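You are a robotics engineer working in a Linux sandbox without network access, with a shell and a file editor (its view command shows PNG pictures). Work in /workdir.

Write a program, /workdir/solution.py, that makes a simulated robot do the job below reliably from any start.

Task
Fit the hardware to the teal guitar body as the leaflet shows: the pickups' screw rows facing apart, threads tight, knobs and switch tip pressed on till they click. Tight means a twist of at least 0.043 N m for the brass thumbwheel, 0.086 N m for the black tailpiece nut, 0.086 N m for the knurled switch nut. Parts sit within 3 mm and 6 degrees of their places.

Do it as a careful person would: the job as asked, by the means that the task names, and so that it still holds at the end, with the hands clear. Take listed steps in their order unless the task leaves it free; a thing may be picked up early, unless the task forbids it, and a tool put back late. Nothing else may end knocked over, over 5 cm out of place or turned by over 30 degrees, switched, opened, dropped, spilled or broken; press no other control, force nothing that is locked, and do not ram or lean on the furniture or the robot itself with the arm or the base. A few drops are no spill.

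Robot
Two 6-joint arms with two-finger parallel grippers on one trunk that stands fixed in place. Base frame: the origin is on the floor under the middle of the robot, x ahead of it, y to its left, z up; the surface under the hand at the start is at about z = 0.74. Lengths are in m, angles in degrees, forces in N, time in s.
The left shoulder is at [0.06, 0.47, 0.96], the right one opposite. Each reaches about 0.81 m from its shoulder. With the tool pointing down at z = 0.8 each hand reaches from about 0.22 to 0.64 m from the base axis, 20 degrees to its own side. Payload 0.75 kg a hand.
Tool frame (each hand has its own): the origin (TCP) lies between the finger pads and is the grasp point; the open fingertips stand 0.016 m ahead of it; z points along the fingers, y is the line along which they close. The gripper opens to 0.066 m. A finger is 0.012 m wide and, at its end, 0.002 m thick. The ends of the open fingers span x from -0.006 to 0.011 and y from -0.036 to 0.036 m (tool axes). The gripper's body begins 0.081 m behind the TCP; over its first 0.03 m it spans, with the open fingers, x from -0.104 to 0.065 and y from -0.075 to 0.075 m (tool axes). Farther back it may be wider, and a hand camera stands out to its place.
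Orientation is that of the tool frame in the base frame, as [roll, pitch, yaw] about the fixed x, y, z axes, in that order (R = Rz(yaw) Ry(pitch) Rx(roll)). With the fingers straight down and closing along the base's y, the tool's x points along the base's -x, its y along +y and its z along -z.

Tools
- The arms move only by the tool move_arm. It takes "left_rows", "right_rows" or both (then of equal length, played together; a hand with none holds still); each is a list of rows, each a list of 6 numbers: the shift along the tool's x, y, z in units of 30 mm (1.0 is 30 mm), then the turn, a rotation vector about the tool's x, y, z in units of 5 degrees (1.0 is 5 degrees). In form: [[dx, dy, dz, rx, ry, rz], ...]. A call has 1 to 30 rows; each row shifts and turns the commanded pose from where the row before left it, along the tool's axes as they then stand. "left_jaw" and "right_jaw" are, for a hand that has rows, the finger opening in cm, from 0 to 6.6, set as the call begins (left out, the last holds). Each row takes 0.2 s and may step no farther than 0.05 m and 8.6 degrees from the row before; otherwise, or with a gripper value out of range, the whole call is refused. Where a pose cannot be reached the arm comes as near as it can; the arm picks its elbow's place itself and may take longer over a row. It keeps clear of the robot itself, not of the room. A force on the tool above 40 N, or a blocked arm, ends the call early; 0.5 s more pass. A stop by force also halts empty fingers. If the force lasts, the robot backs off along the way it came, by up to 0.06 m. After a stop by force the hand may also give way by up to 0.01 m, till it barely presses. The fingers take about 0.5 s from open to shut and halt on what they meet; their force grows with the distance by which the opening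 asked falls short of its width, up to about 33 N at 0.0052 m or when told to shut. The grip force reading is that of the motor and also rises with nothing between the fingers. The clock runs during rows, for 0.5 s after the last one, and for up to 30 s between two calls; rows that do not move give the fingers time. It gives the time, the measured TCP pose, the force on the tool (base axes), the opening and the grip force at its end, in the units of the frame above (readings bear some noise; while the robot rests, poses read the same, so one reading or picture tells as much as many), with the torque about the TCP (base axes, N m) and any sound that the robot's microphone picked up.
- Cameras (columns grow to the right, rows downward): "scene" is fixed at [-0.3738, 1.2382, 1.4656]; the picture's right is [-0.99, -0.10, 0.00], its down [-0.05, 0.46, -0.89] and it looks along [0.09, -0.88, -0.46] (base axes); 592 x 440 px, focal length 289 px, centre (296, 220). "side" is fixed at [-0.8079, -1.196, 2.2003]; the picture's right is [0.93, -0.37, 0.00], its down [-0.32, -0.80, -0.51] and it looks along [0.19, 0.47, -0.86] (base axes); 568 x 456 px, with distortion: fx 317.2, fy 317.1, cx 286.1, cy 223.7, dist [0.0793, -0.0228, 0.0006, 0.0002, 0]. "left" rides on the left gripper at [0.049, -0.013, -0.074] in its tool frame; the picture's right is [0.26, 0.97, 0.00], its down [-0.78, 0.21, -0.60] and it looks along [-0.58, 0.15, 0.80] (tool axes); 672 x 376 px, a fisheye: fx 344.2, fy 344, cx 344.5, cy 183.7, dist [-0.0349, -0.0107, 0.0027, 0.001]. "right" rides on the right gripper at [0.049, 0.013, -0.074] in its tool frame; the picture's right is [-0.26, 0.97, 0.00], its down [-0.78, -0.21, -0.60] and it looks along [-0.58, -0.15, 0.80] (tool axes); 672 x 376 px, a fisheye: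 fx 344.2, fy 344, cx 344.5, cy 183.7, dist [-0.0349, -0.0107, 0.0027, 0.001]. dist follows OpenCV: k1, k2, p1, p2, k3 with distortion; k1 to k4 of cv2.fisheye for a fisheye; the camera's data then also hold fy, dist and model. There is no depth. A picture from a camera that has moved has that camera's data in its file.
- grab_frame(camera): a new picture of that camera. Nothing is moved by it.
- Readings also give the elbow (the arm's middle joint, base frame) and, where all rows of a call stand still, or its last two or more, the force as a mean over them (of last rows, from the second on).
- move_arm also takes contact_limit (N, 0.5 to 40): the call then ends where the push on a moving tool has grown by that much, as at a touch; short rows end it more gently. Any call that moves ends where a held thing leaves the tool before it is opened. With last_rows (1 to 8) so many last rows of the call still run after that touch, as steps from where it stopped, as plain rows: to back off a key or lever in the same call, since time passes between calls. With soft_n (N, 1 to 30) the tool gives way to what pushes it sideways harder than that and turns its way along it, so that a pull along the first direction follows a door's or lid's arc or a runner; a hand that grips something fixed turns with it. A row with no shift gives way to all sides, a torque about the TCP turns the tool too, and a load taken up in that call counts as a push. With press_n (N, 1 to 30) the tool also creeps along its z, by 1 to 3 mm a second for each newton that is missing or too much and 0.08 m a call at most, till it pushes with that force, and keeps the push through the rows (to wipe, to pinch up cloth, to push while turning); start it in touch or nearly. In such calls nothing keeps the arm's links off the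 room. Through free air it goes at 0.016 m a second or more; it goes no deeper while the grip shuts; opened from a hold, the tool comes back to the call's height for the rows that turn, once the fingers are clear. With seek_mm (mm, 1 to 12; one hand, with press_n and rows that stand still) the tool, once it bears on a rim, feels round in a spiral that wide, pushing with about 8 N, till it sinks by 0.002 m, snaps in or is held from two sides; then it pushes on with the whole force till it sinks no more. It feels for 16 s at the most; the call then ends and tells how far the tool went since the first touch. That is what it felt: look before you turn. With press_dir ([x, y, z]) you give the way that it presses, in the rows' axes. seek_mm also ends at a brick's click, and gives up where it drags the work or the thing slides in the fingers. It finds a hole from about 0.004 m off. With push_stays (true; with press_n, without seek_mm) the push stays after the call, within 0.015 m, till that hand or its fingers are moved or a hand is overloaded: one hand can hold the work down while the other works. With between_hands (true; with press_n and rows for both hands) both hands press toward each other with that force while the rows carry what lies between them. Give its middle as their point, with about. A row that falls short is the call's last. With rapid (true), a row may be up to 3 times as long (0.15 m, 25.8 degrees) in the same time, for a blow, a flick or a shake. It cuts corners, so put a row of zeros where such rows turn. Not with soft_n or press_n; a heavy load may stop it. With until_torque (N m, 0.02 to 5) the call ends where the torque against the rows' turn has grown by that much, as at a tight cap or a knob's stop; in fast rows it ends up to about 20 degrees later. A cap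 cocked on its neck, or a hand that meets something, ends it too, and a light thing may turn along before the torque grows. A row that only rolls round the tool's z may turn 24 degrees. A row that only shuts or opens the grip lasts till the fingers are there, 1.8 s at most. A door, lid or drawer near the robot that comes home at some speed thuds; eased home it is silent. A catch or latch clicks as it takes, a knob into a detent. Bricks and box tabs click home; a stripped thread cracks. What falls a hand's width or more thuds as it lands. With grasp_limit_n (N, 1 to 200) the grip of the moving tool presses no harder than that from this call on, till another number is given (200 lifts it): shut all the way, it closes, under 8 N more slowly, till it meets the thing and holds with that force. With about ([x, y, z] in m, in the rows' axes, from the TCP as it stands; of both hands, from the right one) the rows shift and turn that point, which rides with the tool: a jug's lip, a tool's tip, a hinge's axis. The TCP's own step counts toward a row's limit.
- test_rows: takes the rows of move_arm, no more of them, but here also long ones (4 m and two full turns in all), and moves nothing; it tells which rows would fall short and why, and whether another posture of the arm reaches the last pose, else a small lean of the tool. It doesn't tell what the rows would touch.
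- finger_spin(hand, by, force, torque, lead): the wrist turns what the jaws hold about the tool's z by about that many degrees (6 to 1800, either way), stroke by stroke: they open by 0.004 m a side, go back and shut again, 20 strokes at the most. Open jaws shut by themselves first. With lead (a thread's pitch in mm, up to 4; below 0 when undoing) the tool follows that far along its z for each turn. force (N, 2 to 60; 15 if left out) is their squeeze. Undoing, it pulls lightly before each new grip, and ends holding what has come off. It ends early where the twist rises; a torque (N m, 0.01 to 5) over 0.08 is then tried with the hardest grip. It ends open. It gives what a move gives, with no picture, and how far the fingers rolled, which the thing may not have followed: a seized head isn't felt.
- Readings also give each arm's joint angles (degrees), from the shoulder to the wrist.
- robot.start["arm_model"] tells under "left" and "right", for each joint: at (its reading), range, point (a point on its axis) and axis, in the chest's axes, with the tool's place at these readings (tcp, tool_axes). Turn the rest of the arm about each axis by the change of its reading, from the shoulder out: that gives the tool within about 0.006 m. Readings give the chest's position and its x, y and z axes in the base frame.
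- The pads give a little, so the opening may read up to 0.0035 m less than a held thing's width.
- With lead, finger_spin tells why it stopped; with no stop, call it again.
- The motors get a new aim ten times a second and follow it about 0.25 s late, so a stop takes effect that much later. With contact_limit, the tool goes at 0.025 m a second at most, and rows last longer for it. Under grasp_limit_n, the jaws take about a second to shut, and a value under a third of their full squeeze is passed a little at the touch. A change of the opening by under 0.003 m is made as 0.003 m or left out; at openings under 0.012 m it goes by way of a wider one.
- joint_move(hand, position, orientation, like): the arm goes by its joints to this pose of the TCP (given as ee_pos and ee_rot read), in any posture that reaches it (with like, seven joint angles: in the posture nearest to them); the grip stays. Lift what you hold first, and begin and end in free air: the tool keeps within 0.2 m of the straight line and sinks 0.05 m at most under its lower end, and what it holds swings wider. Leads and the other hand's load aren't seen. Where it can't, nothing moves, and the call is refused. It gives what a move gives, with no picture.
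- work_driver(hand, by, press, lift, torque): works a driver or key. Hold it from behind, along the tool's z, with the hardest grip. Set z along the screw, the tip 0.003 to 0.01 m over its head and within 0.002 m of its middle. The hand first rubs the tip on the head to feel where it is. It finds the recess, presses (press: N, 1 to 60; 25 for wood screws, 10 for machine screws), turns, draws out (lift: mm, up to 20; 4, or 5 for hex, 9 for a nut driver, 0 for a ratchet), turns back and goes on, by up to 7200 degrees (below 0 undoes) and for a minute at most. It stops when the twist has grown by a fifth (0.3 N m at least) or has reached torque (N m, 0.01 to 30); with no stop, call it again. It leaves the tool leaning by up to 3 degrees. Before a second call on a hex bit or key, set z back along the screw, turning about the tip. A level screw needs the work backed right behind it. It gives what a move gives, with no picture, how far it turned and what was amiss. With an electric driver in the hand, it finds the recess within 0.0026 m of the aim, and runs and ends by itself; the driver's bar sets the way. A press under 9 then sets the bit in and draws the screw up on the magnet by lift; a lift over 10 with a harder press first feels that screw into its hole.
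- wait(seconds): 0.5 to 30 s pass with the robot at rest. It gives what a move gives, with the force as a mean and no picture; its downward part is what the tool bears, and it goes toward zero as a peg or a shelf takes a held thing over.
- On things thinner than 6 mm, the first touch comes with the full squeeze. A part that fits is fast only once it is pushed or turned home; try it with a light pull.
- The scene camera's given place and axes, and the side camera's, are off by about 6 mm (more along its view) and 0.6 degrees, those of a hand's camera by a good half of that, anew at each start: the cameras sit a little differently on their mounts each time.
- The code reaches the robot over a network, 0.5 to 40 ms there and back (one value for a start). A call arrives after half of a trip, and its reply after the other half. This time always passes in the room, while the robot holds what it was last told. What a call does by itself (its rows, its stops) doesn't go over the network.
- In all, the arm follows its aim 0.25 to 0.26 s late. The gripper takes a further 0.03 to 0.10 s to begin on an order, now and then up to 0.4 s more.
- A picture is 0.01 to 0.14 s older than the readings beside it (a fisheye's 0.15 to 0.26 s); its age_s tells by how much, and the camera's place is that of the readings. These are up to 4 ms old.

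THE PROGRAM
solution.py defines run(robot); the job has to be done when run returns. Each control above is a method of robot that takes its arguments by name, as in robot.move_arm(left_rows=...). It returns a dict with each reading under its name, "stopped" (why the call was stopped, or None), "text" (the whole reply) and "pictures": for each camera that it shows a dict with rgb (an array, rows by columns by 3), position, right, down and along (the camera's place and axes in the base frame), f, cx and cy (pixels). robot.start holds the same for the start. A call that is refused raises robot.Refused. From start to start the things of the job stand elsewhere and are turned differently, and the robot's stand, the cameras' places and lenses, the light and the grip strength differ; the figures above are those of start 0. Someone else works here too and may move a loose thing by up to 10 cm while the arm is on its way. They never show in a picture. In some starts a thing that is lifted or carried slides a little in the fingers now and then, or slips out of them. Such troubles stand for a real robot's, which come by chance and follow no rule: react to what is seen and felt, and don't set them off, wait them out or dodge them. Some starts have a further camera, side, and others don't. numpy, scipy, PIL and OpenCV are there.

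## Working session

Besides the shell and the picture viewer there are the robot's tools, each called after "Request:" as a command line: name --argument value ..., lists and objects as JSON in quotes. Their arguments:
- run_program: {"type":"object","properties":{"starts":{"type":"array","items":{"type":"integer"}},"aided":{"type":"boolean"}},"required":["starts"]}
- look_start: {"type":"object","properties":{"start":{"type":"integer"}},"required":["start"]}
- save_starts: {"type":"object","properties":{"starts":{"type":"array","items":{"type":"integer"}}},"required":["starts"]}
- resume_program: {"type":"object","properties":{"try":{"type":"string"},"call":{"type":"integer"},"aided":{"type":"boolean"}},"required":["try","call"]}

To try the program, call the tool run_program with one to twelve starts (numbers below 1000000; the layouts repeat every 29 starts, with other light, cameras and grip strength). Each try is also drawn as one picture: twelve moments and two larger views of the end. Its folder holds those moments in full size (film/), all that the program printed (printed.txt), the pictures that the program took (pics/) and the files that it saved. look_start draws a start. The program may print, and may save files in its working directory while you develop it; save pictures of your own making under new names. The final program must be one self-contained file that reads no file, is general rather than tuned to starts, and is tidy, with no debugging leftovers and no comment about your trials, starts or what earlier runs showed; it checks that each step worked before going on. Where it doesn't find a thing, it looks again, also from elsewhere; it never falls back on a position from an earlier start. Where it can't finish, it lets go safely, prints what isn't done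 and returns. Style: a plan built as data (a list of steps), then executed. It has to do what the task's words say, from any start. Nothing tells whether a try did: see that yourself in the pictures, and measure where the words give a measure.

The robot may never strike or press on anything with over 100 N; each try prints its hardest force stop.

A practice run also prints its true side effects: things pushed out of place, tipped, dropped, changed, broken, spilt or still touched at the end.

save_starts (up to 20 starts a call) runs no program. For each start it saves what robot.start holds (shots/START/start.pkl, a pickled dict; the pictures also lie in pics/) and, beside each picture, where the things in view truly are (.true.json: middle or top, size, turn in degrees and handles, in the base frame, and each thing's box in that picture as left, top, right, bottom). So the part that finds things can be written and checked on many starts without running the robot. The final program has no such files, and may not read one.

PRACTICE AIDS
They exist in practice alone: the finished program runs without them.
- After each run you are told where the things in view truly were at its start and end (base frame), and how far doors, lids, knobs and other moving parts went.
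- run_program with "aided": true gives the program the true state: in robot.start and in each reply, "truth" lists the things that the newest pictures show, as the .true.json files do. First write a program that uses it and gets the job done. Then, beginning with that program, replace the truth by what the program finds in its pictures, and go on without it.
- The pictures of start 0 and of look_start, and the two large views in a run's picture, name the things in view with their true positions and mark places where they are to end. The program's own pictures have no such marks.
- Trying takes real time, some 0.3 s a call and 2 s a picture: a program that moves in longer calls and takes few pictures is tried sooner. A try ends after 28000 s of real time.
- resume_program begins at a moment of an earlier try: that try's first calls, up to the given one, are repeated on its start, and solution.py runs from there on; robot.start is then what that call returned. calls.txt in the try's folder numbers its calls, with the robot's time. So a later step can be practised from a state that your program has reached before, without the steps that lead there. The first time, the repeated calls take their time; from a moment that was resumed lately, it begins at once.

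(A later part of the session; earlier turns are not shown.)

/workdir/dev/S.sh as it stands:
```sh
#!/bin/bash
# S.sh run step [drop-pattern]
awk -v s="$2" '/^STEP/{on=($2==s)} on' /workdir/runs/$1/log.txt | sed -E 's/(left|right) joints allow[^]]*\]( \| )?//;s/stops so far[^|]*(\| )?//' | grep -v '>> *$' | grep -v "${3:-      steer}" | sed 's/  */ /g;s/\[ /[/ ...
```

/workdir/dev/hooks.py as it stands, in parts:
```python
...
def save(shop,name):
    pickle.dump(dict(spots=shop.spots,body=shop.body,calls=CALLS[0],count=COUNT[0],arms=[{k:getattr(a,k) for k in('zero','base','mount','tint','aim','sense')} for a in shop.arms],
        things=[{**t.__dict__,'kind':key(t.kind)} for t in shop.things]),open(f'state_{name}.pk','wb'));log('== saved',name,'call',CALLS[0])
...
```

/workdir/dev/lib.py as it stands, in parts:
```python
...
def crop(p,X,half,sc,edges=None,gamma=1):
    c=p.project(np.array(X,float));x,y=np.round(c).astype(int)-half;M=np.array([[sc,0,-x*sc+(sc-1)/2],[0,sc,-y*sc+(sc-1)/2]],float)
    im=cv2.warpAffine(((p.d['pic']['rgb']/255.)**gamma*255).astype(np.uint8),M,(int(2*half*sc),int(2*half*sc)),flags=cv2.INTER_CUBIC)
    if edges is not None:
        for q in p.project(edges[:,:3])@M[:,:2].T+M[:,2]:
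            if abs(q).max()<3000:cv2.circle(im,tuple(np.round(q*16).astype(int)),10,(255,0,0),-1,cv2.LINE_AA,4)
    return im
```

```bash
cd /workdir && cat dev/src/j_*.py; cat dev/hooks.py
```

```text
# ---------------------------------------------------------------- fitting

def seated(kind, found, place, allowance=0.0):
    """Whether a part seen at one pose sits at another, or by no more than an allowance above it.

    The switch plate can lie flat so near the switch only if it is around it.
    """
    x, y, z, _, _, angle = offset(place, found)
    margin = 7 if kind is PLATE else 2.2
    return np.hypot(x, y) < margin and -2 * margin < z < 2.5 + allowance and tilt(found) < 4 and abs(angle) < 4


class Fitter(Handler):
    """Carries out the steps of the plan."""

    def sink(self, arm, thing, place, step):
        """Lets a held part that has begun to enter its place slide on down."""
        if self.height(arm, thing, place) < step.entry - 1 and not (step.push and arm.clicked):
            arm.settle(self.holding_at(thing, place, step.floor - 0.5), across=2.5, height=1.0, tries=3)
            log('    down', offset(self.body @ place, arm.tool @ thing.held), state(arm))  # dev
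            arm.anchor()
            self.check_grip(arm, thing)

    def insert(self, arm, thing, place, step):
        """Lowers a held part into its place as far as it slides; where it lands on a rim, feels about and then looks again."""
        clear, deep, arm.clicked = step.entry + (19 if step.peek else 14), max(step.entry - 4, step.floor), False
        for attempt in range(3):
            seen = self.hover(arm, thing, self.beside(arm, thing, place) if step.peek else place, clear, step.hosts)
            if not seen or arm.solve(self.holding_at(thing, place, step.entry))[1] > REACH + 6:
                raise Trouble(f"the {thing.kind.name} lies badly in the fingers")
            if step.peek:
                arm.move(self.holding_at(thing, place, clear - 1), step=8)
                arm.settle(self.holding_at(thing, place, clear - 2), across=1.2, height=2, tries=3)
            arm.move(self.holding_at(thing, place, step.entry + 6), step=6)
            arm.settle(self.holding_at(thing, place, step.entry + 2), across=0.4, height=1.0, tries=6)
            log('    over', offset(self.body @ place, arm.tool @ thing.held), state(arm))  # dev
            arm.settle(self.holding_at(thing, place, deep), across=1.5, height=1.0)
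            log('    in', offset(self.body @ place, arm.tool @ thing.held), state(arm))  # dev
            self.check_grip(arm, thing)
            if self.height(arm, thing, place) > step.entry + 3.5 and attempt < 2:
                continue
            if self.height(arm, thing, place) < (step.entry + deep) / 2:
                self.sink(arm, thing, place, step)
            if self.height(arm, thing, place) > min(step.low, (step.entry + deep) / 2) and not (step.push and arm.clicked):
                self.look(arm)  # dev
                if not arm.send([arm.aim] * 2, press_n=4, seek_mm=2 + attempt, press_dir=(-arm.tool[2, :3]).tolist()):
                    arm.anchor()
                log('    seek', offset(self.body @ place, arm.tool @ thing.held), state(arm))  # dev
                arm.bear(0, 2)
                self.check_grip(arm, thing)
                if apart(arm.tool @ thing.held, self.body @ place) < 4.5:
                    self.sink(arm, thing, place, step)
            if step.push and arm.clicked or self.entered(arm, thing, place, step):
                return
        raise Trouble(f"the {thing.kind.name} would not go into its place")

    def entered(self, arm, thing, place, step):
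        """Whether a held part has gone in. A nut goes in too little to tell, so it is turned onto its thread and given a light pull."""
        if apart(arm.tool @ thing.held, self.body @ place) > 3.5:
            return False
        if step.torque and step.entry - step.floor < 4:
            axis = shift(*(arm.tool @ thing.held)[:3, 3])
            tools = [raised(axis @ turn(z=-angle), -1.5) @ inverse(axis) @ arm.tool for angle in (7, 14, 21)]
            arm.follow([arm.solve(tool)[0] for tool in tools], free=False)
            level = arm.tool[2, 3]
            log('    turned', offset(self.body @ place, arm.tool @ thing.held), state(arm))  # dev
            arm.bear(-4, 4)
            log('    pulled', offset(self.body @ place, arm.tool @ thing.held), state(arm))  # dev
            self.check_grip(arm, thing)
            if arm.tool[2, 3] > level + 6:
                return False
            arm.bear(0, 2)
            thing.turned = 21.0
            return True
        return self.height(arm, thing, place) < step.low

    def over(self, arm, thing):
        """The most upright pose in which the tool reaches around a round part."""
        heading = bearing(thing.pose[:3, 3] - arm.shoulder) - bearing(thing.pose[:2, 0])
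        leaning = np.array([thing.pose @ pinch(thing.kind, heading, lean, axial=True) for lean in range(0, 41, 2)])
        return leaning[np.isfinite(arm.effort(leaning)).argmax()]

    def stance(self, arm, thing, rise):
        """Where the hand stands to turn a part, and between which angles its last joint can then roll.

        The pads lie beside the wrist's axis, so only short strokes hold a part in their middle; the deepest grip needs that.
        """
        kind, relief, tool = thing.kind, self.relief(thing), raised(self.over(arm, thing), rise)
        angles = np.arange(-156, 157, 3) * -arm.side
        tools = np.array([tool @ turn(z=arm.side * (angle - arm.solve(tool)[0][5])) for angle in angles])
        margin = 2 * rise
        room = np.minimum(*(relief.clearance(tools @ shift(x=-3), kind.width + spare, thing.pose[2, 3] + 1 + margin) for spare in (0, 8)))
        runs = ndimage.label(ndimage.binary_erosion(room > margin, iterations=2, border_value=1) & (abs(tools[:, 2, 1]) < 0.14))[0]
        if not runs.any():
            raise Hopeless(f"there is no room to turn the {kind.name}")
        run = np.flatnonzero(runs == np.bincount(runs)[1:].argmax() + 1)
        run = run if rise else run[abs(run - run.mean()) < 12.1]
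        centre = shift(*-3 * tools[run, :3, 0].mean(0)) @ tools[run[len(run) // 2]]
        return centre, angles[run[-1]], angles[run[0]]

    def strokes(self, arm, thing, step, rise):
        """Turns a part stroke by stroke, gripping it by rise over its deepest grip, and a little deeper if it has escaped before.

        Yields how far each stroke got and whether it met the twist.
        """
        centre, start, end = self.stance(arm, thing, rise)
        kind, sweep, centre = thing.kind, abs(end - start), raised(centre, -0.8 * min(thing.escapes, 2))
        log('    strokes', start, end, 'lean %.0f' % (180 - tilt(centre)), 'rise', rise)  # dev
        above = centre @ shift(z=kind.grip + rise - kind.height - step.floor * max(1 - thing.turned / step.thread, 0) - 4)
        arm.move(above, jaw=kind.width + 9)
        arm.settle(above, across=1.2, height=3, tries=2)
        arm.settle(centre, across=1.0, height=2)
        for count in range(90):
            if arm.roll(start, 2 * (count > 0), jaw=kind.width + 8, until_torque=0.3):
                raise Trouble(f"the fingers met something beside the {kind.name}")
            arm.settle(centre, across=2, height=2.4, tries=5)
            if np.linalg.norm(arm.miss(centre)) > 4.5:
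                raise Trouble(f"the fingers did not get around the {kind.name}")
            before, slow = arm.joints[5], thing.turned + sweep > 0.8 * step.thread
            stopped = arm.roll(end, 4, min(sweep / 8, 8) if slow else 20, jaw=0, until_torque=1.25 * step.torque, free=False)
            stroke, tight = abs(arm.joints[5] - before), bool(stopped) and "torque" in stopped
            thing.turned += stroke * self.gripping(arm, kind)
            log('    stroke', round(thing.turned), 'T' * tight, -arm.miss(centre), arm.torques()[5].round(2), state(arm))  # dev
            yield stroke / min(sweep, 55), tight
        raise Trouble(f"the {kind.name} does not turn")

    def screw(self, arm, thing, step):
        """Runs a part down its thread with a high grip, then tightens it with a deep one till the twist has risen in three strokes running."""
        kind = thing.kind
        if thing.turned < 0.6 * step.thread and not thing.firm:
            for _, tight in self.strokes(arm, thing, step, 2.5):
                if tight or thing.turned > 0.7 * step.thread or not self.gripping(arm, kind):
                    break
            arm.set_jaw(kind.width + 8, 3)
            self.back_off(arm, thing, step.floor * max(1 - thing.turned / step.thread, 0))
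        for share, tight in self.strokes(arm, thing, step, 0):
            if not self.gripping(arm, kind):
                thing.escapes += 1
                if thing.turned < 360 or thing.escapes % 3 == 0:
                    thing.turned, thing.firm = 0.0, 0
                raise Trouble(f"the fingers lost the {kind.name}")
            thing.firm = (thing.firm + 1 if share < 0.72 else 1) if tight else 0
            if thing.firm >= 3:
                break
            if thing.turned > 1.7 * step.thread and not tight:
                thing.turned, thing.spins = 0.0, True
                raise Trouble(f"the {kind.name} is not on its thread")
        arm.set_jaw(kind.width + 8, 3)
        self.back_off(arm, thing)

    def press(self, arm, tool, last=0):
        """Pushes down harder and harder, until there is a click or the fingers slip past a pose; then lets up to a last force."""
        for force in (9, 12, 14, 16, 18, 20):
            if arm.clicked or arm.push > 31 or arm.miss(tool)[2] > 4 or arm.bear(force, 3):
                break
            log('    press', force, -arm.miss(tool), state(arm))  # dev
        arm.bear(last)

    def thumb(self, arm, thing, step):
        """Presses a part home with the ends of the shut fingers, or just square on its seat if it has clicked already."""
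        axes, arm.clicked = self.over(arm, thing)[:3, :3], thing.clicked
        lowest = 3.5 - 3.5 * np.clip(axes[2, 0] / 0.15, -1, 1)
        tool = pose(apply(thing.pose, [0, 0, thing.kind.height]), axes) @ shift(-lowest, 0, -FINGERTIP)
        arm.travel(raised(tool, 16), jaw=0, rest=2)
        arm.settle(raised(tool, step.floor + 3), across=0.8, height=1.0)
        arm.settle(tool, across=2, height=1.0, tries=2)
        log('    touch', -arm.miss(tool), state(arm))  # dev
        if thing.clicked:
            arm.bear(6, 3)
            log('    square', -arm.miss(tool), state(arm))  # dev
        self.press(arm, tool)
        arm.move(raised(arm.tool, 10), step=5)
        log('    thumbed', state(arm))  # dev
        thing.clicked = arm.clicked
        if not thing.clicked:
            raise Trouble(f"the {thing.kind.name} did not click")

    def examine(self, arm, thing, step):
        """Looks at a part's place from one side and then from another; yields the views so far."""
        point, views = thing.pose[:3, 3], []
        tools = [tool for tool in (vantage(arm, point, 135, heading) for heading in (0, 70, -70)) if tool is not None]
        close = np.linalg.norm(arm.tool[:3, 3] - point) < 60
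        first = arm.within_reach(arm.tool @ shift(x=15, z=-45)) if close else tools[0]
        for tool in (first, min(tools, key=lambda tool: tool[:3, 0] @ first[:3, 0])):
            arm.travel(tool, jaw=OPEN, rest=1)
            picture, body = self.look(arm), self.body
            self.locate_body(picture, thing.pose[:3, 3], () if step.peek else step.hosts)
            for earlier, _ in views:
                earlier.camera = self.body @ inverse(body) @ earlier.camera
            views.append(self.view_of(picture, thing))
            yield views

    def review(self, arm, thing, step):
        """Checks that a part lies in its place; where the pictures are not clear, a felt twist or a click is proof enough."""
        kind = thing.kind
        for views in self.examine(arm, thing, step):
            found = kind.fit(views, thing.pose, (1, 1, 3, 2, 2, 1.5) if kind.period else (1, 1, 3, 1, 1, 0.1), (12, 8, 5, 3, 2))
            note('released', views[-1][0], kind, thing.pose, found)  # dev
            if found.quality > 0.45 and seated(kind, found.pose, thing.pose):
                x, y, _, _, _, angle = offset(thing.pose, found.pose)
                if kind in (RING, PANEL):
                    thing.pose = thing.pose @ shift(x, y) @ turn(z=angle)
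                return
        if thing.turned < 0.9 * step.thread and (found.quality > 0.6 or not (step.torque or thing.clicked)):
            thing.turned, thing.firm = 0.0, 0
            raise Trouble(f"the {kind.name} does not sit in its place")

    def relocate(self, thing, step):
        """Looks where the body and a part are after a mishap: in or on its place, or anywhere else."""
        kind, seat, last = thing.kind, self.seat_of(step), thing.pose
        if apart(last, self.body @ seat) < 50:
            self.look_at(apply(self.body, [*0.6 * seat[:2, 3], 0]), 0)
            thing.pose = min(thing.pose, last, key=lambda where: apart(where, self.body @ seat))
        if apart(thing.pose, self.body @ seat) < 20 and not kind.righted:
            last = inverse(self.body) @ thing.pose
            place = nearest_alike(kind, seat, last)
            thing.pose, thing.aboard = self.body @ place, True
            arm = self.nearer_arm(thing.pose[:3, 3])
            self.take_turn(arm)
            if thing.turned:
                next(self.examine(arm, thing, step))
                thing.started = True
                return thing
            *_, views = self.examine(arm, thing, step)
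            guesses = [raised(place, height) for height in (0, step.floor, step.entry)] + [last]
            guesses += [raised(place, step.entry / 2) @ turn(x=angle) for angle in (-12, 12) if kind.period]
            fits = [kind.fit(views, self.body @ guess, (3, 3, 4, 6, 6, 4 if kind.period else 0.1), (16, 12, 8, 5, 3, 2)) for guess in guesses]
            found = max(fits, key=lambda each: each.matched)
            note('relocated', views[-1][0], kind, thing.pose, found)  # dev
            threaded = step.torque and apart(found.pose, thing.pose) < 5.5 and not thing.spins
            if found.quality > (0.3 if threaded and thing.escapes < 3 else 0.5):
                if step.torque:
                    thing.started = threaded
                else:
                    thing.started = seated(kind, found.pose, thing.pose, step.floor if step.push and not thing.clicked else 0)
                if not thing.started:
                    thing.pose, thing.clicked, thing.spins = found.pose, False, False
                return thing
        self.things.remove(thing)
        likely = [thing.pose] if thing.source is None else [thing.pose, self.body @ thing.source]
        return self.find(step.kind, likely)

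    def seat_of(self, step):
        return inverse(self.body) @ self.mounted(step.hosts[:1])[0].pose @ step.seat if step.hosts else step.seat

    def fit_part(self, thing, step):
        if step.draw:
            self.draw_near(self.seat_of(step))
        if not thing.started:
            arm, place = self.bring(thing, self.seat_of(step), step)
            self.insert(arm, thing, place, step)
            if step.springs:
                self.press(arm, self.holding_at(thing, place, 0), 5)
            self.let_go(arm, thing, place)
            self.back_off(arm, thing, step.floor)
            thing.clicked = step.push and arm.clicked
        if step.torque:
            self.screw(self.busy, thing, step)
        if step.springs or step.push and not thing.clicked:
            self.thumb(self.busy, thing, step)
        if step.torque or step.push or not thing.started:
            self.review(self.busy, thing, step)
        thing.fitted = True

    def carry_out(self, step):
        """Fits the next part, starting over where something goes wrong."""
        thing = self.loose(step.kind)
        for attempt in range(14):
            try:
                if thing not in self.things:
                    thing = self.find(step.kind)
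                elif attempt:
                    thing = self.relocate(thing, step)
                return self.fit_part(thing, step)
            except MISHAPS as trouble:
                print(f"{step.title}: {trouble}")
                log('' if isinstance(trouble, Trouble) else 'BUG ' + __import__('traceback').format_exc())  # dev
                log('TROUBLE', trouble, state(self.busy))  # dev
                self.free_hand()
        raise Hopeless(f"the {step.kind.name} could not be fitted")


import pickle,time,os
np.set_printoptions(precision=2,suppress=True,linewidth=200)
WATCH=[];TRUTH={};COUNT=[0];LOG=open('log.txt','w',buffering=1);CALLS=[0];LAST=[None]
def key(k): return k.name if not k.righted else key(k.righted[0])+'L'
def log(*a): print(*a,file=LOG)
class Counted:
    def __init__(s,robot): s.r=robot;s.start=robot.start;s.Refused=robot.Refused;LAST[0]=robot.start
    def __getattr__(s,n):
        def f(**k):
            CALLS[0]+=1;r=getattr(s.r,n)(**k);LAST[0]=r
            x=[l for l in r.get('text','').split('\n') if l.strip() and not l.startswith(('t:','left_','right_','chest ','left joints','right joints','stops so far'))]
            if x and n!='grab_frame':log('        #%d >>'%CALLS[0],' | '.join(x)[:260])
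            for t in r.get('truth') or []:TRUTH[t['name'],tuple(t['centre'])]=t
            return r
        return f
def keep(p,tag=''):
    COUNT[0]+=1;arm=p.arm;g=LAST[0];p.n=COUNT[0]
    pickle.dump(dict(pic=g['pictures'][arm.name],truth=g.get('truth'),hand=arm.name,read={k:v for k,v in arm.reply.items() if k not in('pictures','truth')},zero=arm.zero,base=arm.base,mount=arm.mount,tint=arm.tint),open(f'{COUNT[0]:03d}{arm.name[0]}.pkl','wb'))
def state(a):
    r=a.reply;x=['TIP%d/z%d'%(t['tilt'],t['centre'][2]*1000-TOP) for t in LAST[0].get('truth') or [] if t['name'].endswith('tip') and WATCH]
    return 't%.0f #%d gap %.1f ff %.0f F %s %s'%(r['t'],CALLS[0],a.gap,r[a.name+'_finger_force'],np.round(r[a.name+'_contact_force']),' '.join(x).replace('\n','; ')[:200])
def note(tag,p,kind,T,f,axes=None):
    e=offset(T,f.pose)
    if axes is not None:R=axes[:3,:3].T@T[:3,:3];e=np.r_[R@e[:3],R@e[3:]]
    log('    %s p%d'%(tag,p.n),kind.name,e.round(1),'%d/%d'%(f.matched,f.seen))
    pickle.dump((key(kind),f.pose,p.arm.base.copy()),open(f'{p.n:03d}_{tag[:3]}.fit','wb'))
def truth_of(shop,word):
    T=LAST[0].get('truth') or [];b=[t for t in T if 'body' in t['name']]
    B=shift(b[0]['centre'][0]*1000,b[0]['centre'][1]*1000,TOP)@turn(z=b[0]['yaw']) if b else shop.body
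    return [(apply(inverse(B),np.array(t['centre'])*1000).round().tolist(),[round(z*1000-TOP) for z in t['foot_top_z']],t['yaw'],t['tilt']) for t in T if t['name'].endswith(word) and t['centre'][2]>.77]
KINDS_={key(k):k for k in [*globals().copy().values(),*sum(ATTITUDES.values(),[])] if isinstance(k,Kind)}
def save(shop,name):
    pickle.dump(dict(spots=shop.spots,body=shop.body,calls=CALLS[0],count=COUNT[0],arms=[{k:getattr(a,k) for k in('zero','base','mount','tint','aim','sense')} for a in shop.arms],
        things=[{**t.__dict__,'kind':key(t.kind)} for t in shop.things]),open(f'state_{name}.pk','wb'));log('== saved',name,'call',CALLS[0])
def restore(shop,f):
    d=pickle.load(open(f,'rb'));shop.body=d['body'];shop.spots=d.get('spots',[]);CALLS[0]=d['calls'];COUNT[0]=d['count']
    for a,v in zip(shop.arms,d['arms']):a.__dict__.update(v)
    shop.things=[Thing(**{**t,'kind':KINDS_[t['kind']]}) for t in d['things']]
TRACE=open('trace.txt','w',buffering=1);_send=Arm.send
def traced(self,aims,jaw=None,free=True,**o):
    a0=self.aim;r=_send(self,aims,jaw,free,**o)
    print('#%d'%CALLS[0],self.name[0],len(aims),jaw,{k:v for k,v in o.items() if k!='press_dir'},'from',a0,'to',aims[-1] if len(aims) else '','q',self.joints,'felt',self.felt_aim(),'new',self.aim,'xyz',self.tool[:3,3],'F',np.round(self.reply[self.name+'_contact_force']),file=TRACE)
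    return r
Arm.send=traced
```

```bash
cd /workdir && cat dev/x7.py; ls runs | tail -30; dev/S.sh 039_start1002 17 'xxxx' | head -120
```

```text
import traceback
def drop(s,step,lean,axis):
    """Takes a part, tilts it and lets it fall; then looks at it from several sides."""
    thing=s.loose(step.kind);k=thing.kind
    leg=Target(s.arms,s.relief(thing),k,[raised(thing.pose,60)]).best_leg(thing.pose)
    arm=leg.arm;s.take_turn(arm)
    seen=nearest_alike(k,s.inspect(arm,thing,leg.start@leg.approach),leg.start);s.pick(thing,leg,seen)
    spot=min(s.vacant(thing) or [seen[:3,3]],key=lambda p:np.linalg.norm(p-[400,-330*arm.side,740])) if k.radius<20 else seen[:3,3]
    here=arm.tool;best=None
    for a in (lean,lean-8,lean-16):
      for h in range(0,360,30):
        for sg in (1,-1):
            t=tool_pose(spot*[1,1,0]+[0,0,TABLE+k.height/2+16+lean*.35],h)@(turn(y=sg*a) if axis=='y' else turn(x=sg*a));e=arm.effort(t)
            if np.isfinite(e) and (best is None or e<best[0]):best=(e,t)
      if best:break
    arm.travel(best[1],s.hang(thing),rest=1);arm.set_jaw(k.width+14,6);thing.pose,thing.held=arm.tool@thing.held,None
    log('  dropped',k.name,state(arm));s.free_hand();s.robot.wait(seconds=4)
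    def truth():return [(t['centre'],t['tilt']) for t in LAST[0].get('truth') or [] if t['name'].endswith(k.name.split()[-1])]
    for attempt in range(4):
        try:
            s.things.remove(thing);thing=s.find(k,[thing.pose]);log('  found',key(thing.kind),thing.pose[:3,3],truth())
            arm,place=s.bring(thing,PLAN[11].seat@step.seat if step.hosts else step.seat,step);log('  BROUGHT',truth());s.free_hand();s.look(arm);log('  after',truth());thing.fitted=True;return
        except Trouble as e:log('TROUBLE',e,truth());s.free_hand()
def run(robot):
    s=Fitter(Counted(robot),[x.kind for x in PLAN]);n=int(os.getcwd().split('start')[-1])
    todo=TODO.get(n,range(len(PLAN)))
    if RESUME:restore(s,'/workdir/runs/'+RESUME);s.arms[0].anchor();s.arms[1].anchor();log('== saved stock')
    else:s.calibrate();s.take_stock();save(s,'stock')
    fails=[]
    for i in todo:
        if isinstance(i,tuple):
            log('DROP',i)
            try:drop(s,PLAN[i[0]],*i[1:])
            except Exception as e:
                log('FAILED',i,traceback.format_exc())
                try:s.free_hand()
                except Exception:pass
                for t in s.things:t.held=None
            continue
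        st=PLAN[i];log('STEP',i,st.title,'t%.0f'%s.busy.reply['t'])
        try:
            if i==19 and LAST[0].get('truth'):
                left=s.arms[0];s.take_turn(left);left.travel(tool_pose((300,560,930),130));s.look(left);WATCH.append(1)
            s.carry_out(st)
        except Exception as e:
            log('FAILED',i,e if isinstance(e,(Trouble,Hopeless)) else traceback.format_exc());fails.append(i)
            try:s.free_hand()
            except Exception:pass
            for t in s.things:t.held=None
            if len(fails)>2:break
        log('  truth',truth_of(s,st.kind.name.split()[-1]));save(s,i)
    for a in s.arms:a.park()
    log('END fails',fails,'t%.0f'%LAST[0].get('t',0))
034_start166
035_start166
036_start168
036_start170
036_start173
036_start184
036_start195
037_start204
037_start206
037_start210
037_start215
037_start221
037_start222
037_start226
037_start228
037_start229
037_start231
038_start1000
038_start1001
038_start1002
038_start1003
038_start1004
038_start1005
038_start1006
038_start1007
038_start1008
038_start1009
039_start1000
039_start1002
039_start1006
STEP 17 switch plate t115
 body [-0.63 -0.69 0.12 0.01 -0. 0.01] 149 149
 steer [1.2 -1.07 -0.45]
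 steer [0.83 0.42 0.85]
 steer [0.22 0.54 0.45]
 steer [0.09 0.1 -0.7]
 shove [0.09 0.1 -0.7] t158 #82 gap 8.1 ff 0 F [9. 8. -7.] 
 steer [3.13 -1.96 -0.35]
 steer [2.43 -2.38 0.03]
 shove [2.43 -2.38 0.03] t160 #84 gap 8.4 ff 0 F [21. 15. -6.] 
 steer [3.63 -3.13 0.49]
 steer [2.31 -2.44 0.57]
 shove [2.31 -2.44 0.57] t162 #86 gap 8.1 ff 0 F [19. 10. -6.] 
 steer [2.6 -1.82 0.94]
 steer [0.88 -0.93 1.24]
 shove [0.88 -0.93 1.24] t164 #88 gap 7.8 ff 0 F [17. 6. -2.] 
 steer [2.26 0.4 1.62]
 steer [-0.05 0.78 2.11]
 shove [-0.05 0.78 2.11] t166 #90 gap 8.1 ff 0 F [21. 11. -3.] 
 steer [2.17 1.12 2.21]
 steer [1. 1.42 2.32]
 shove [1. 1.42 2.32] t168 #92 gap 8.4 ff 0 F [20. 13. -4.] 
 steer [1.23 0.45 2.49]
 steer [0.74 0.63 2.49]
 shove [0.74 0.63 2.49] t170 #94 gap 8.1 ff 0 F [17. 12. 2.] 
 body [3.61 -6.14 0.33 -0.01 -0.01 1.55] 196 197
 leg right last cost 1.2 lean 6 t174 #97 gap 65.8 ff 0 F [-13. -20. -4.] 
 inspect p38 switch plate [0.3 -0. 0.3 -0. -0. -0.] 102/103
 steer [2.11 0.11 1.73]
 steer [1.82 0.49 1.23]
 steer [1.72 0.51 1.23]
 steer [1.12 0.31 1.33]
 steer [0.82 0.2 1.32]
 steer [0.72 0.2 1.32]
 at [-0.89 0.04 -1.23 0.2 0.31 0.41] t185 #106 gap 49.9 ff 0 F [18. 3. -1.] 
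 shut [-0.22 5.45 -1.07 -0.32 -0.48 0.26] t188 #108 gap 30.7 ff 27 F [20. 8. 3.] 
 in hand p39 switch plate [-8. -0.2 -2.1 -0.7 0.1 0.] 70/83
 steer [2.58 -1.7 7.02]
 steer [0.32 0.55 1.39]
 steer [0.42 0.57 1.39]
 steer [0.42 0.57 1.49]
 steer [0.42 0.57 1.49]
 steer [0.42 0.57 1.49]
 at [-0.68 0.46 -1.43 0.13 -0.59 0.01] t195 #116 gap 41.8 ff 0 F [-4. -1. 6.] 
 shut [-0.86 0.31 -1.51 0.14 -0.58 0.11] t198 #118 gap 30.4 ff 27 F [-12. -2. 5.] 
 in hand p40 switch plate [-1.4 -0.1 -1. 0.1 -1.8 -0.] 78/84
 body [0. 1.82 0.65 0.05 0.13 -0.29] 66 68
 host [0.34 1.6 -0.43 0.02 0.2 -0.22] 30 40
 in hand p41 switch plate [-1.3 -0. -0.8 -0.1 -1.3 0.] 73/83
 steer [-0.42 -0.22 -0.37]
 steer [0.81 1.15 0.54]
 steer [-0.29 -0.02 -0.69]
 over [-0.15 -0.43 11.84 -0.67 -0.02 0.44] t208 #126 gap 30.4 ff 27 F [8. 8. 0.] 
 steer [0.55 0.37 2.42]
 steer [-0.51 -0.4 -1.5]
 steer [0.46 0.09 0.11]
 in [0.26 0.24 6.63 -0.57 -0.02 0.42] t211 #129 gap 30.4 ff 27 F [-18. -15. 0.] 
 steer [-0.28 0.11 0.41]
 down [-0.25 -0.31 2.93 -0.57 -0.02 0.3] t212 #130 gap 30.4 ff 27 F [6. 5. 2.] 
 body [0.64 -1.15 1.11 -0.05 0.03 -0.15] 68 69
 released p42 switch plate [-0.6 0. 0.9 0.2 0. 0.] 91/103
 truth [([147.0, 94.0, 1.0], [0, 2], -72.0, 0)]
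== saved 17 call 135
END fails [] t221
```

```bash
cd /workdir && cat runs/038_start1002/printed.txt; ls runs/038_start1002; ls runs/038_start1002/pics | tail -70 | head -5; wc -l runs/038_start1002/calls.txt; tail -330 runs/038_start1002/calls.txt | cut -c1-200 | head -120
```

```text
switch plate: the switch plate is not in the fingers
switch plate: the switch plate is not in the fingers
switch plate: the switch plate is not in the fingers
switch plate: the switch plate is not in the fingers
switch plate: the right arm was stopped on its way: stopped in row 4 (right hand): the held thing left the tool; the commanded pose is now the measured one
switch plate: the switch plate is not in the fingers
switch plate: the right arm was stopped on its way: stopped in row 3 (right hand): the held thing left the tool; the commanded pose is now the measured one
switch plate: the switch plate is not in the fingers
switch plate: the right arm was stopped on its way: stopped in row 3 (right hand): the held thing left the tool; the commanded pose is now the measured one
switch plate: the switch plate is not in the fingers
switch plate: the right arm was stopped on its way: stopped in row 3 (right hand): the held thing left the tool; the commanded pose is now the measured one
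switch plate: the switch plate is not in the fingers
switch plate: the switch plate is not in the fingers
switch plate: the right arm was stopped on its way: stopped in row 3 (right hand): the held thing left the tool; the commanded pose is now the measured one
Stopped: the switch plate could not be fitted.
Not done: switch plate, switch nut, switch tip
calls.txt
film
film.png
pics
printed.txt
solution.py
431_left.json
431_left.png
441_left.json
441_left.png
461_left.json
1408 runs/038_start1002/calls.txt
1079 1851.6 s move_arm
1080 1852.5 s move_arm
1081 1853.7 s move_arm
1082 1855.4 s move_arm
1083 1856.5 s move_arm
1084 1857.8 s move_arm
1085 1857.9 s grab_frame
1086 1861.9 s move_arm
1087 1862.0 s grab_frame
1088 1868.9 s move_arm
1089 1872.9 s move_arm
1090 1872.9 s grab_frame
1091 1874.7 s move_arm
1092 1875.9 s move_arm
1093 1877.0 s move_arm
1094 1878.0 s move_arm
1095 1879.7 s move_arm
1096 1884.4 s move_arm
1097 1884.4 s grab_frame
1098 1886.4 s move_arm
1099 1887.3 s move_arm
1100 1888.3 s move_arm
1101 1889.2 s move_arm
1102 1890.2 s move_arm
1103 1891.1 s move_arm
1104 1892.1 s move_arm
1105 1893.0 s move_arm
1106 1894.0 s move_arm
1107 1894.9 s move_arm
1108 1896.1 s move_arm
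1109 1897.8 s move_arm
1110 1899.0 s move_arm
1111 1900.5 s move_arm
1112 1900.5 s grab_frame
1113 1904.7 s move_arm
1114 1904.8 s grab_frame
1115 1909.4 s move_arm
1116 1911.1 s move_arm
1117 1912.1 s move_arm
1118 1913.0 s move_arm
1119 1913.9 s move_arm
1120 1914.9 s move_arm
1121 1915.8 s move_arm
1122 1917.0 s move_arm
1123 1918.0 s move_arm
1124 1918.9 s move_arm
1125 1919.8 s move_arm
1126 1920.8 s move_arm
1127 1921.7 s move_arm
1128 1922.7 s move_arm
1129 1923.6 s move_arm
1130 1924.6 s move_arm
1131 1925.5 s move_arm
1132 1927.0 s move_arm
1133 1929.6 s move_arm
1134 1929.6 s grab_frame
1135 1934.7 s move_arm
1136 1934.7 s grab_frame
1137 1936.5 s move_arm
1138 1937.4 s move_arm
1139 1938.4 s move_arm
1140 1939.3 s move_arm
1141 1940.3 s move_arm
1142 1941.2 s move_arm
1143 1942.2 s move_arm
1144 1943.2 s move_arm
1145 1944.9 s move_arm
1146 1944.9 s grab_frame
1147 1946.5 s move_arm
1148 1947.5 s move_arm
1149 1948.4 s move_arm
1150 1949.4 s move_arm
1151 1950.3 s move_arm
1152 1951.3 s move_arm
1153 1952.2 s move_arm
1154 1953.2 s move_arm
1155 1954.9 s move_arm
1156 1956.0 s move_arm
1157 1957.4 s move_arm
1158 1960.1 s move_arm
1159 1961.8 s move_arm
1160 1961.8 s grab_frame
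1161 1965.6 s move_arm
1162 1965.6 s grab_frame
1163 1967.4 s move_arm
1164 1968.5 s move_arm
1165 1969.5 s move_arm
1166 1970.4 s move_arm
1167 1972.2 s move_arm
1168 1972.2 s grab_frame
1169 1976.7 s move_arm
1170 1976.7 s grab_frame
1171 1979.5 s move_arm
1172 1980.7 s move_arm
1173 1981.8 s move_arm
1174 1983.0 s move_arm
1175 1984.7 s move_arm
1176 1985.8 s move_arm
1177 1987.0 s move_arm
1178 1988.1 s move_arm
1179 1989.3 s move_arm
1180 1990.8 s move_arm
1181 1992.9 s move_arm
1182 1993.0 s grab_frame
1183 1995.9 s move_arm
1184 1995.9 s grab_frame
1185 1999.6 s move_arm
1186 1999.6 s grab_frame
1187 2004.1 s move_arm
1188 2004.1 s grab_frame
1189 2006.9 s move_arm
1190 2007.8 s move_arm
1191 2008.8 s move_arm
1192 2010.7 s move_arm
1193 2011.9 s move_arm
1194 2013.0 s move_arm
1195 2014.7 s move_arm
1196 2016.9 s move_arm
1197 2016.9 s grab_frame
1198 2019.8 s move_arm
```

View /workdir/runs/038_start1002/film.png

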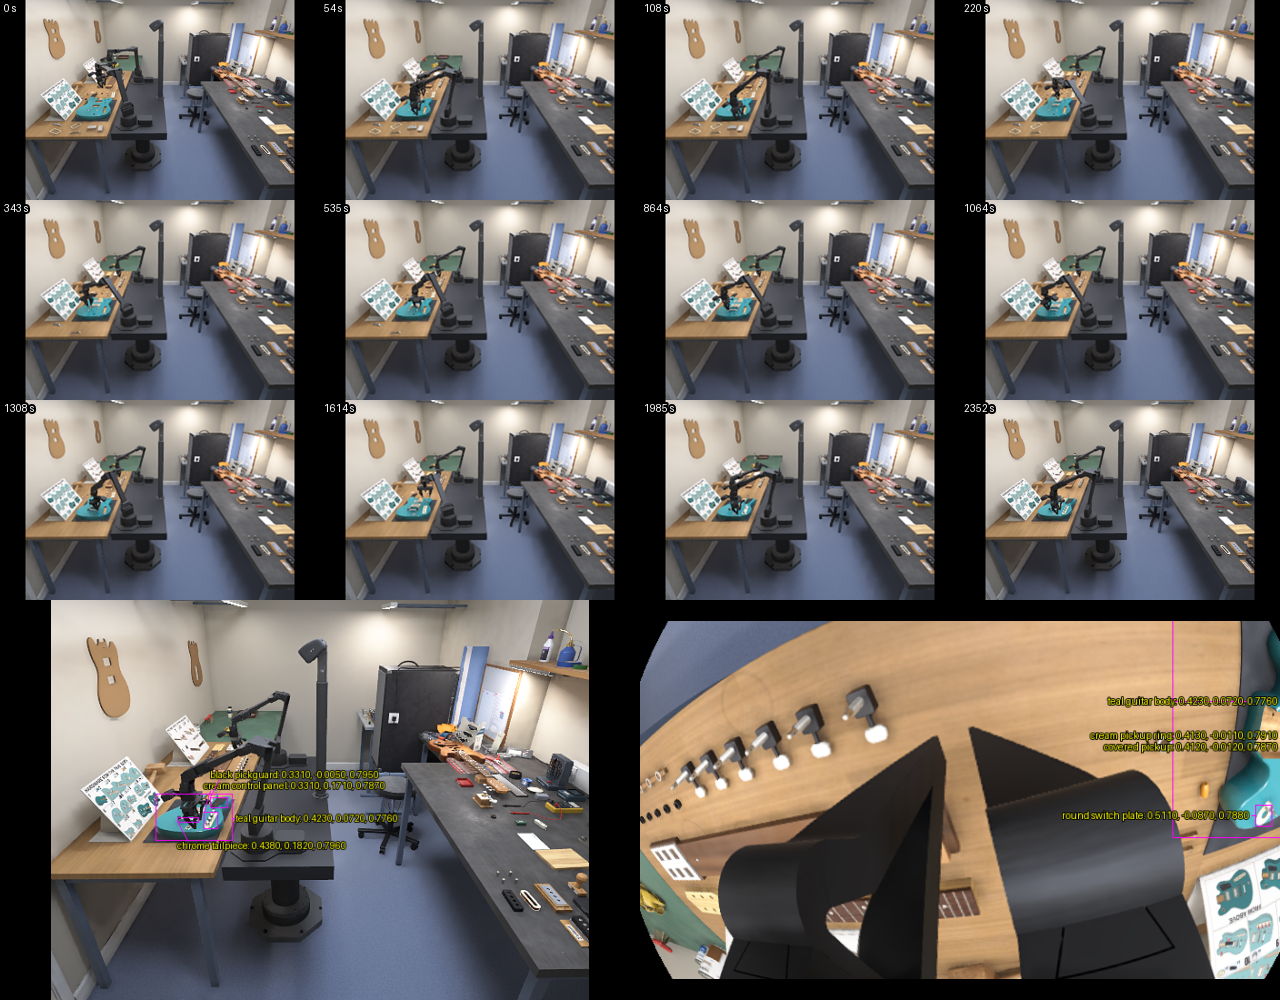

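```bash
cd /workdir && ls runs/038_start1002/pics | grep png | sort -n | tail -70 | tr '\n' ' '; cat dev/v.py; grep -h "^ *shut\|^ *at " runs/037_start2*/log.txt | head -0; for r in runs/037_start2* runs/039_start1002; do echo == $r; dev/S.sh $(basename $r) 17 | grep -E "leg|inspect| at |shut|in hand|TROUBLE" | cut -c1-130; done
```

```text
1126_left.png 1128_left.png 1148_left.png 1150_left.png 1153_right.png 1161_right.png 1176_right.png 1178_right.png 1198_right.png 1200_right.png 1210_right.png 1224_right.png 1226_right.png 1232_right.png 1234_right.png 1247_right.png 1249_right.png 1251_right.png 1253_right.png 1262_right.png 1264_right.png 1266_right.png 1268_right.png 1274_right.png 1280_right.png 1282_right.png 1284_right.png 1291_right.png 1297_right.png 1299_right.png 1301_right.png 1304_right.png 1310_right.png 1320_right.png 1322_right.png 1324_right.png 1326_right.png 1331_right.png 1338_right.png 1340_right.png 1342_right.png 1344_right.png 1355_right.png 1357_right.png 1359_right.png 1361_right.png 1370_right.png 1377_right.png 1380_right.png 1382_right.png 1384_right.png 1394_right.png 1396_right.png 1398_right.png 1400_right.png 1410_right.png 1417_right.png 1419_right.png 1421_right.png 1423_right.png 1425_right.png 1439_right.png 1441_right.png 1443_right.png 1445_right.png 1456_right.png 1458_right.png 1460_right.png 1462_right.png 1469_right.png from lib import *
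import os
key=lambda k:k.name if not k.righted else key(k.righted[0])+'L'
KINDS_={key(k):k for k in [*globals().copy().values(),*sum(ATTITUDES.values(),[])] if isinstance(k,Kind)}
# v.py cols scale run n n n ; scale>=2 crops around the fitted thing
ims=[];names=[];sc=float(sys.argv[2])
for a in sys.argv[3:]:
    if not a.isdigit():run='runs/'+a;continue
    f=glob.glob('%s/%03d[lr].pkl'%(run,int(a)))[0];p=getpic(f);E=None;X=apply(p.tool,[0,0,12])
    for g in glob.glob('%s/%03d_*.fit'%(run,int(a))):
        n,T,p.arm.base=load(g);p.place();E=np.vstack([e[:,:3] for l,e in KINDS_[n].edges(T,p)])[::2];X=apply(T,[0,0,KINDS_[n].height/2])
    if sc>=1.5:im=crop(p,X,int(180/sc),sc,E)
    else:im=dots(p,E,im=p.d['pic']['rgb'].copy()) if E is not None else p.d['pic']['rgb'].copy()
    ims.append(im);names.append(run[5:]+'/'+a)
mont(ims,'pics/a.png',int(sys.argv[1]),sc if sc<1.5 else 1,names)
== runs/037_start204
 leg right last cost 1.6 lean 6 t2133 #1246 gap 66.0 ff 0 F [-17. -21. -5.] 
 inspect p127 switch plate [2.1 1. -1.4 -0.1 0.1 -0.] 103/103
 at [-0.02 0.13 -0.1 0.12 0.11 0.1] t2142 #1252 gap 50.0 ff 0 F [-4. -1. -2.] 
 shut [-0.49 -1.19 -0.36 0.12 0.03 -0.01] t2145 #1254 gap 30.6 ff 33 F [-1. -1. -0.] 
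 in hand p128 switch plate [0.3 0. -1.1 -0.2 0.5 0.] 78/83
 in hand p129 switch plate [0.2 -0. -0.2 -0.3 0.3 0.] 74/85
== runs/037_start206
 leg right last cost 1.4 lean 6 t1989 #1200 gap 66.1 ff 0 F [-2. -1. -7.] 
 inspect p135 switch plate [0.8 0.8 -0. -0. 0. -0.] 102/103
 at [0.31 0.18 -0.04 0.02 -0.71 0.12] t1999 #1205 gap 50.0 ff 0 F [2. 1. 7.] 
 shut [0.24 1.6 0.17 -0.09 -0.81 0.02] t2002 #1207 gap 0.0 ff 23 F [1. 1. 7.] 
TROUBLE the switch plate is not in the fingers t2002 #1207 gap 0.0 ff 23 F [1. 1. 7.] 
 leg right last cost 1.4 lean 6 t2010 #1212 gap 66.1 ff 0 F [-16. -3. -2.] 
 inspect p137 switch plate [1.2 -0. -0.3 0. -0. 0.] 102/103
 at [0.54 0.2 -0.44 -0.24 0.02 -0.61] t2018 #1218 gap 50.0 ff 0 F [-6. -1. 1.] 
 shut [-2.25 -0.9 -1.95 -0.44 -0.37 -0.51] t2021 #1220 gap 0.0 ff 26 F [-1. 1. 4.] 
TROUBLE the switch plate is not in the fingers t2021 #1220 gap 0.0 ff 26 F [-1. 1. 4.] 
 leg right last cost 1.4 lean 6 t2028 #1225 gap 66.1 ff 0 F [-19. -4. -2.] 
 inspect p139 switch plate [0.4 -0.2 0.2 -0. 0. 0.] 103/103
 at [-0.78 0.3 0.09 -0.11 0.31 -0.1] t2035 #1229 gap 50.0 ff 0 F [-16. -2. 4.] 
 shut [-1.55 -0.25 0.49 -0.24 0.11 -0.3] t2038 #1231 gap 30.4 ff 33 F [10. 3. 3.] 
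 in hand p140 switch plate [0.2 0.2 -0.5 0.1 -0.6 -0.] 83/84
 in hand p141 switch plate [0.2 0.1 -0.1 -0.1 -0.7 0.] 74/84
== runs/037_start210
 leg right last cost 1.9 lean 12 t1936 #1147 gap 66.1 ff 0 F [-17. -22. -5.] 
 inspect p133 switch plate [0.5 0.6 0. -0. 0. -0.] 103/103
 at [-0.71 -0.47 0.07 0.21 0.31 0.41] t1946 #1152 gap 49.9 ff 0 F [-3. -2. -1.] 
 shut [-0.19 3.41 0.03 0.17 0. 0.21] t1949 #1154 gap 30.2 ff 33 F [8. 3. 3.] 
 in hand p134 switch plate [0.6 0.2 -0.5 -0.1 0.1 0.] 81/84
 in hand p135 switch plate [0.6 0.1 -0. -0.1 -0.1 0.] 70/86
== runs/037_start215
 leg right last cost 2.8 lean 12 t2243 #1360 gap 66.0 ff 0 F [-17. -17. -4.] 
 inspect p144 switch plate [-2.3 -0.8 1. -0.1 -0. 0.] 103/103
 at [-0.3 0.54 -0.47 0.18 0.19 -0.04] t2251 #1365 gap 50.1 ff 0 F [10. 1. 4.] 
 shut [-0.03 1.65 -0.26 -0.14 -0.2 -0.08] t2254 #1367 gap 30.7 ff 31 F [19. 4. 6.] 
 in hand p145 switch plate [-2.8 0.2 -0.5 0.2 -1.4 -0.] 64/82
 at [-0.64 0.3 -0.32 -0.3 0.29 -0.24] t2258 #1372 gap 41.6 ff 0 F [23. 2. 4.] 
 shut [-0.09 -0.81 -0.61 -0.2 -0.12 -0.25] t2260 #1374 gap 30.2 ff 31 F [-2. -1. 2.] 
 in hand p146 switch plate [-1. 0.1 -0.8 0. -0.3 -0.] 78/82
 in hand p147 switch plate [-1. 0.2 -0.4 -0. -0.2 0.] 65/83
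== runs/037_start221
 inspect p124 switch plate [0.1 0.5 -0.6 -0.1 -0.1 -0.] 87/103
 inspect p125 switch plate [-0.2 -0.7 -1.7 -0. 0.1 -0.] 92/103
 leg right last cost 1.6 lean 5 t1887 #1138 gap 66.0 ff 0 F [2. 1. 5.] 
 inspect p126 switch plate [0.6 -0.3 -1.7 -0. -0. -0.] 88/103
 at [-0.86 0.02 -0.03 -0.21 0.13 0.05] t1894 #1144 gap 50.0 ff 0 F [10. 1. -2.] 
 shut [0.33 -0.2 1.76 -0.22 0.14 0.02] t1897 #1146 gap 30.0 ff 26 F [-7. 0. 0.] 
 in hand p127 switch plate [-2.4 0.2 0. 0.1 0.8 -0.] 38/80
 at [0.31 0.3 0.47 -0.11 -0.17 0.01] t1900 #1150 gap 42.0 ff 0 F [7. 2. 2.] 
 shut [-1.16 -0.48 0.81 -0.51 -0.36 0.] t1903 #1152 gap 30.2 ff 26 F [-13. -0. 4.] 
 in hand p128 switch plate [0.8 0.3 0.6 0.2 0. -0.] 66/86
TROUBLE the right arm was stopped on its way: stopped in row 3 (right hand): the held thing left the tool
 leg right last cost 1.5 lean 6 t1912 #1160 gap 65.8 ff 0 F [12. 1. -5.] 
 inspect p130 switch plate [1.6 2.1 0.8 -0.6 17.4 -2.2] 80/81
 at [0.58 -0.18 0.58 -0.37 0.61 0.35] t1921 #1167 gap 49.8 ff 0 F [4. 0. -1.] 
 shut [0.62 0.92 1.63 -0.37 0.6 0.34] t1924 #1169 gap 30.6 ff 26 F [-5. -0. -1.] 
 in hand p131 switch plate [-0.7 0.1 -0.4 -0.3 -1.9 0.] 62/82
 in hand p132 switch plate [-0.6 -0. -0.5 -0.2 -2.4 0.] 52/81
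== runs/037_start222
 inspect p166 switch plate [0.5 1.2 -0.1 0.1 0.1 0.] 91/103
 leg right last cost 3.8 lean 1 t2439 #1444 gap 66.1 ff 0 F [-13. -0. 2.] 
 inspect p167 switch plate [-0.1 -0. 0.6 0.1 0. 0.] 95/103
 at [0.17 0.1 0.16 -0. -0.38 0.11] t2446 #1450 gap 50.0 ff 0 F [11. 2. 3.] 
 shut [-0.83 -0.04 1.96 -0. -0.38 0.1] t2449 #1452 gap 31.1 ff 34 F [-24. -2. 4.] 
 in hand p168 switch plate [0.9 -0.3 -0.5 0. 0.5 -0.] 57/84
 in hand p169 switch plate [2.7 -0.2 -0.8 -0. -0.4 0.] 42/86
== runs/037_start226
 leg right last cost 2.0 lean 12 t2190 #1252 gap 66.0 ff 0 F [12. 12. -4.] 
 inspect p137 switch plate [-1. 0.3 -2.1 0.1 0.1 0.] 103/103
 at [0.16 0.1 0.36 0.16 0.33 0.11] t2199 #1257 gap 50.2 ff 0 F [-20. -1. 5.] 
 shut [-1.99 0.46 0.36 0.03 0.04 0.02] t2202 #1259 gap 0.0 ff 20 F [-14. -1. 4.] 
TROUBLE the switch plate is not in the fingers t2202 #1259 gap 0.0 ff 20 F [-14. -1. 4.] 
 leg right last cost 2.0 lean 12 t2209 #1264 gap 66.0 ff 0 F [19. 1. -2.] 
 inspect p139 switch plate [0.2 0.1 -1.9 0.1 -0. 0.] 103/103
 at [-0.02 0.12 1.08 0. 0.15 -0.03] t2220 #1273 gap 49.8 ff 0 F [21. 1. 3.] 
 shut [0.08 1.81 0.9 -0.12 -0.14 -0.06] t2223 #1275 gap 30.4 ff 29 F [21. 1. 2.] 
 in hand p140 switch plate [-3.3 0.3 0.1 -0. 1.1 -0.] 77/80
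 at [0.21 0.3 0.54 0.22 -0.27 -0.01] t2226 #1279 gap 41.3 ff 0 F [19. -1. 5.] 
 shut [0.28 1.42 0.89 -0.09 -0.25 -0.02] t2229 #1281 gap 30.4 ff 30 F [-5. 2. 4.] 
 in hand p141 switch plate [-0.4 0.1 0. -0. 0.3 -0.] 65/83
TROUBLE the right arm was stopped on its way: stopped in row 7 (right hand): the held thing left the tool
 leg right last cost 2.8 lean 12 t2237 #1289 gap 66.0 ff 0 F [0. 1. -7.] 
 inspect p143 switch plate [0.5 0.6 -2.5 0. 0.2 -0.] 102/103
 at [-0.24 -0.42 -0.66 0.26 0.73 -0.04] t2246 #1295 gap 50.2 ff 0 F [18. -1. -3.] 
 shut [0.9 5.09 0.36 -0.23 0.14 -0.24] t2249 #1297 gap 30.4 ff 29 F [24. 0. 0.] 
 in hand p144 switch plate [-1.2 0.1 -0.3 -0. -0.5 -0.] 74/82
 in hand p145 switch plate [-1.1 0. -0.4 -0. -0.3 0.] 62/81
== runs/037_start228
 leg right last cost 6.8 lean 23 t1885 #1113 gap 66.0 ff 0 F [11. 12. -4.] 
 inspect p122 switch plate [-1.3 0.8 0.7 0. 0. -0.] 103/103
 at [-0.48 0.07 -0.85 -0.1 -0.04 0.14] t1897 #1118 gap 49.9 ff 0 F [-23. -4. 6.] 
 shut [3.23 0.69 0.42 -0.35 0.67 -0.11] t1900 #1120 gap 30.4 ff 24 F [-7. -3. 4.] 
 in hand p123 switch plate [2.9 -0.1 0. -0. -3.7 -0.] 83/83
 in hand p124 switch plate [2.9 -0.1 -0. -0. -2.7 -0.] 68/83
== runs/037_start229
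 leg right last cost 1.8 lean 12 t2072 #1265 gap 9.5 ff 0 F [10. 2. -2.] 
 inspect p139 switch plate [-0.4 0.2 -0.1 -0.1 -0. -0.] 103/103
 at [0.6 -0.19 -0.5 -0.23 0.17 0.04] t2091 #1272 gap 50.0 ff 0 F [-8. -2. -1.] 
 shut [-0.12 -0.1 -1.11 -0.02 0.06 0.13] t2093 #1274 gap 30.2 ff 26 F [-1. -1. 0.] 
 in hand p140 switch plate [1.4 0.1 -0.8 0.1 0.9 -0.] 78/86
 in hand p141 switch plate [1.3 0.1 -0.2 0.1 0.2 -0.] 67/86
== runs/037_start231
 leg right last cost 0.9 lean 6 t1978 #1182 gap 66.0 ff 0 F [10. 15. -3.] 
 inspect p133 switch plate [-0.6 0.1 -0.5 0. 0. 0.] 101/103
 at [-0.18 0.39 -0.62 0.28 -0.01 -0.22] t1987 #1187 gap 49.9 ff 0 F [-11. -1. 6.] 
 shut [-1.53 -0.26 0.02 0.17 -0.32 -0.21] t1990 #1189 gap 32.6 ff 25 F [-9. -1. 5.] 
 in hand p134 switch plate [0.3 0.2 -0.3 0.1 -0.5 -0.] 78/87
 in hand p135 switch plate [0.4 0.1 0. 0. -0.5 -0.] 69/87
TROUBLE the switch plate is not in the fingers t2006 #1201 gap 0.0 ff 17 F [26. 19. 5.] 
 leg right last cost 1.4 lean 6 t2024 #1212 gap 66.0 ff 0 F [21. 17. 2.] 
 inspect p140 switch plate [-0.5 0.5 -0.3 -0. -0. -0.] 103/103
 at [-2.63 0.06 -3.68 0.02 -0.39 -0.24] t2036 #1221 gap 49.9 ff 0 F [-18. -12. 0.] 
TROUBLE the fingers did not get around the switch plate t2036 #1221 gap 49.9 ff 0 F [-18. -12. 0.] 
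 leg right last cost 1.5 lean 6 t2044 #1227 gap 66.0 ff 0 F [-12. -8. -0.] 
 inspect p143 switch plate [0.5 1. -0.6 -0. -0. 0.] 103/103
 at [-0.31 0.07 0.47 -0.21 -0.78 0.29] t2050 #1231 gap 49.9 ff 0 F [15. 13. 11.] 
 shut [0.2 0.01 0.31 -0.1 -0.78 0.3] t2053 #1233 gap 30.6 ff 24 F [-12. -9. 3.] 
 in hand p144 switch plate [-1.5 0.1 -0.3 0.1 1. -0.] 75/82
 in hand p145 switch plate [-1.5 0.1 -0.1 0.1 0.6 -0.] 61/82
== runs/039_start1002
 leg right last cost 1.2 lean 6 t174 #97 gap 65.8 ff 0 F [-13. -20. -4.] 
 inspect p38 switch plate [0.3 -0. 0.3 -0. -0. -0.] 102/103
 at [-0.89 0.04 -1.23 0.2 0.31 0.41] t185 #106 gap 49.9 ff 0 F [18. 3. -1.] 
 shut [-0.22 5.45 -1.07 -0.32 -0.48 0.26] t188 #108 gap 30.7 ff 27 F [20. 8. 3.] 
 in hand p39 switch plate [-8. -0.2 -2.1 -0.7 0.1 0.] 70/83
 at [-0.68 0.46 -1.43 0.13 -0.59 0.01] t195 #116 gap 41.8 ff 0 F [-4. -1. 6.] 
 shut [-0.86 0.31 -1.51 0.14 -0.58 0.11] t198 #118 gap 30.4 ff 27 F [-12. -2. 5.] 
 in hand p40 switch plate [-1.4 -0.1 -1. 0.1 -1.8 -0.] 78/84
 in hand p41 switch plate [-1.3 -0. -0.8 -0.1 -1.3 0.] 73/83
```

```bash
cd /workdir && python3 - <<'P'
from PIL import Image, ImageDraw
import glob,re
fs=sorted(glob.glob('runs/038_start1002/pics/*_right.png'),key=lambda f:int(re.findall(r'(\d+)_right',f)[0]))
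fs=[f for f in fs if int(re.findall(r'(\d+)_right',f)[0])>1150]
print(len(fs))
for part in range(2):
    sel=fs[part*30:part*30+30]
    W,H=336,188
    im=Image.new('RGB',(W*5,H*6))
    for i,f in enumerate(sel):
        a=Image.open(f).crop((168,70,504,258));ImageDraw.Draw(a).text((3,3),f.split('/')[-1],fill=(255,0,0));im.paste(a,(W*(i%5),H*(i//5)))
    im.save('pics/a%d.png'%part)
P
```

```text
66
```

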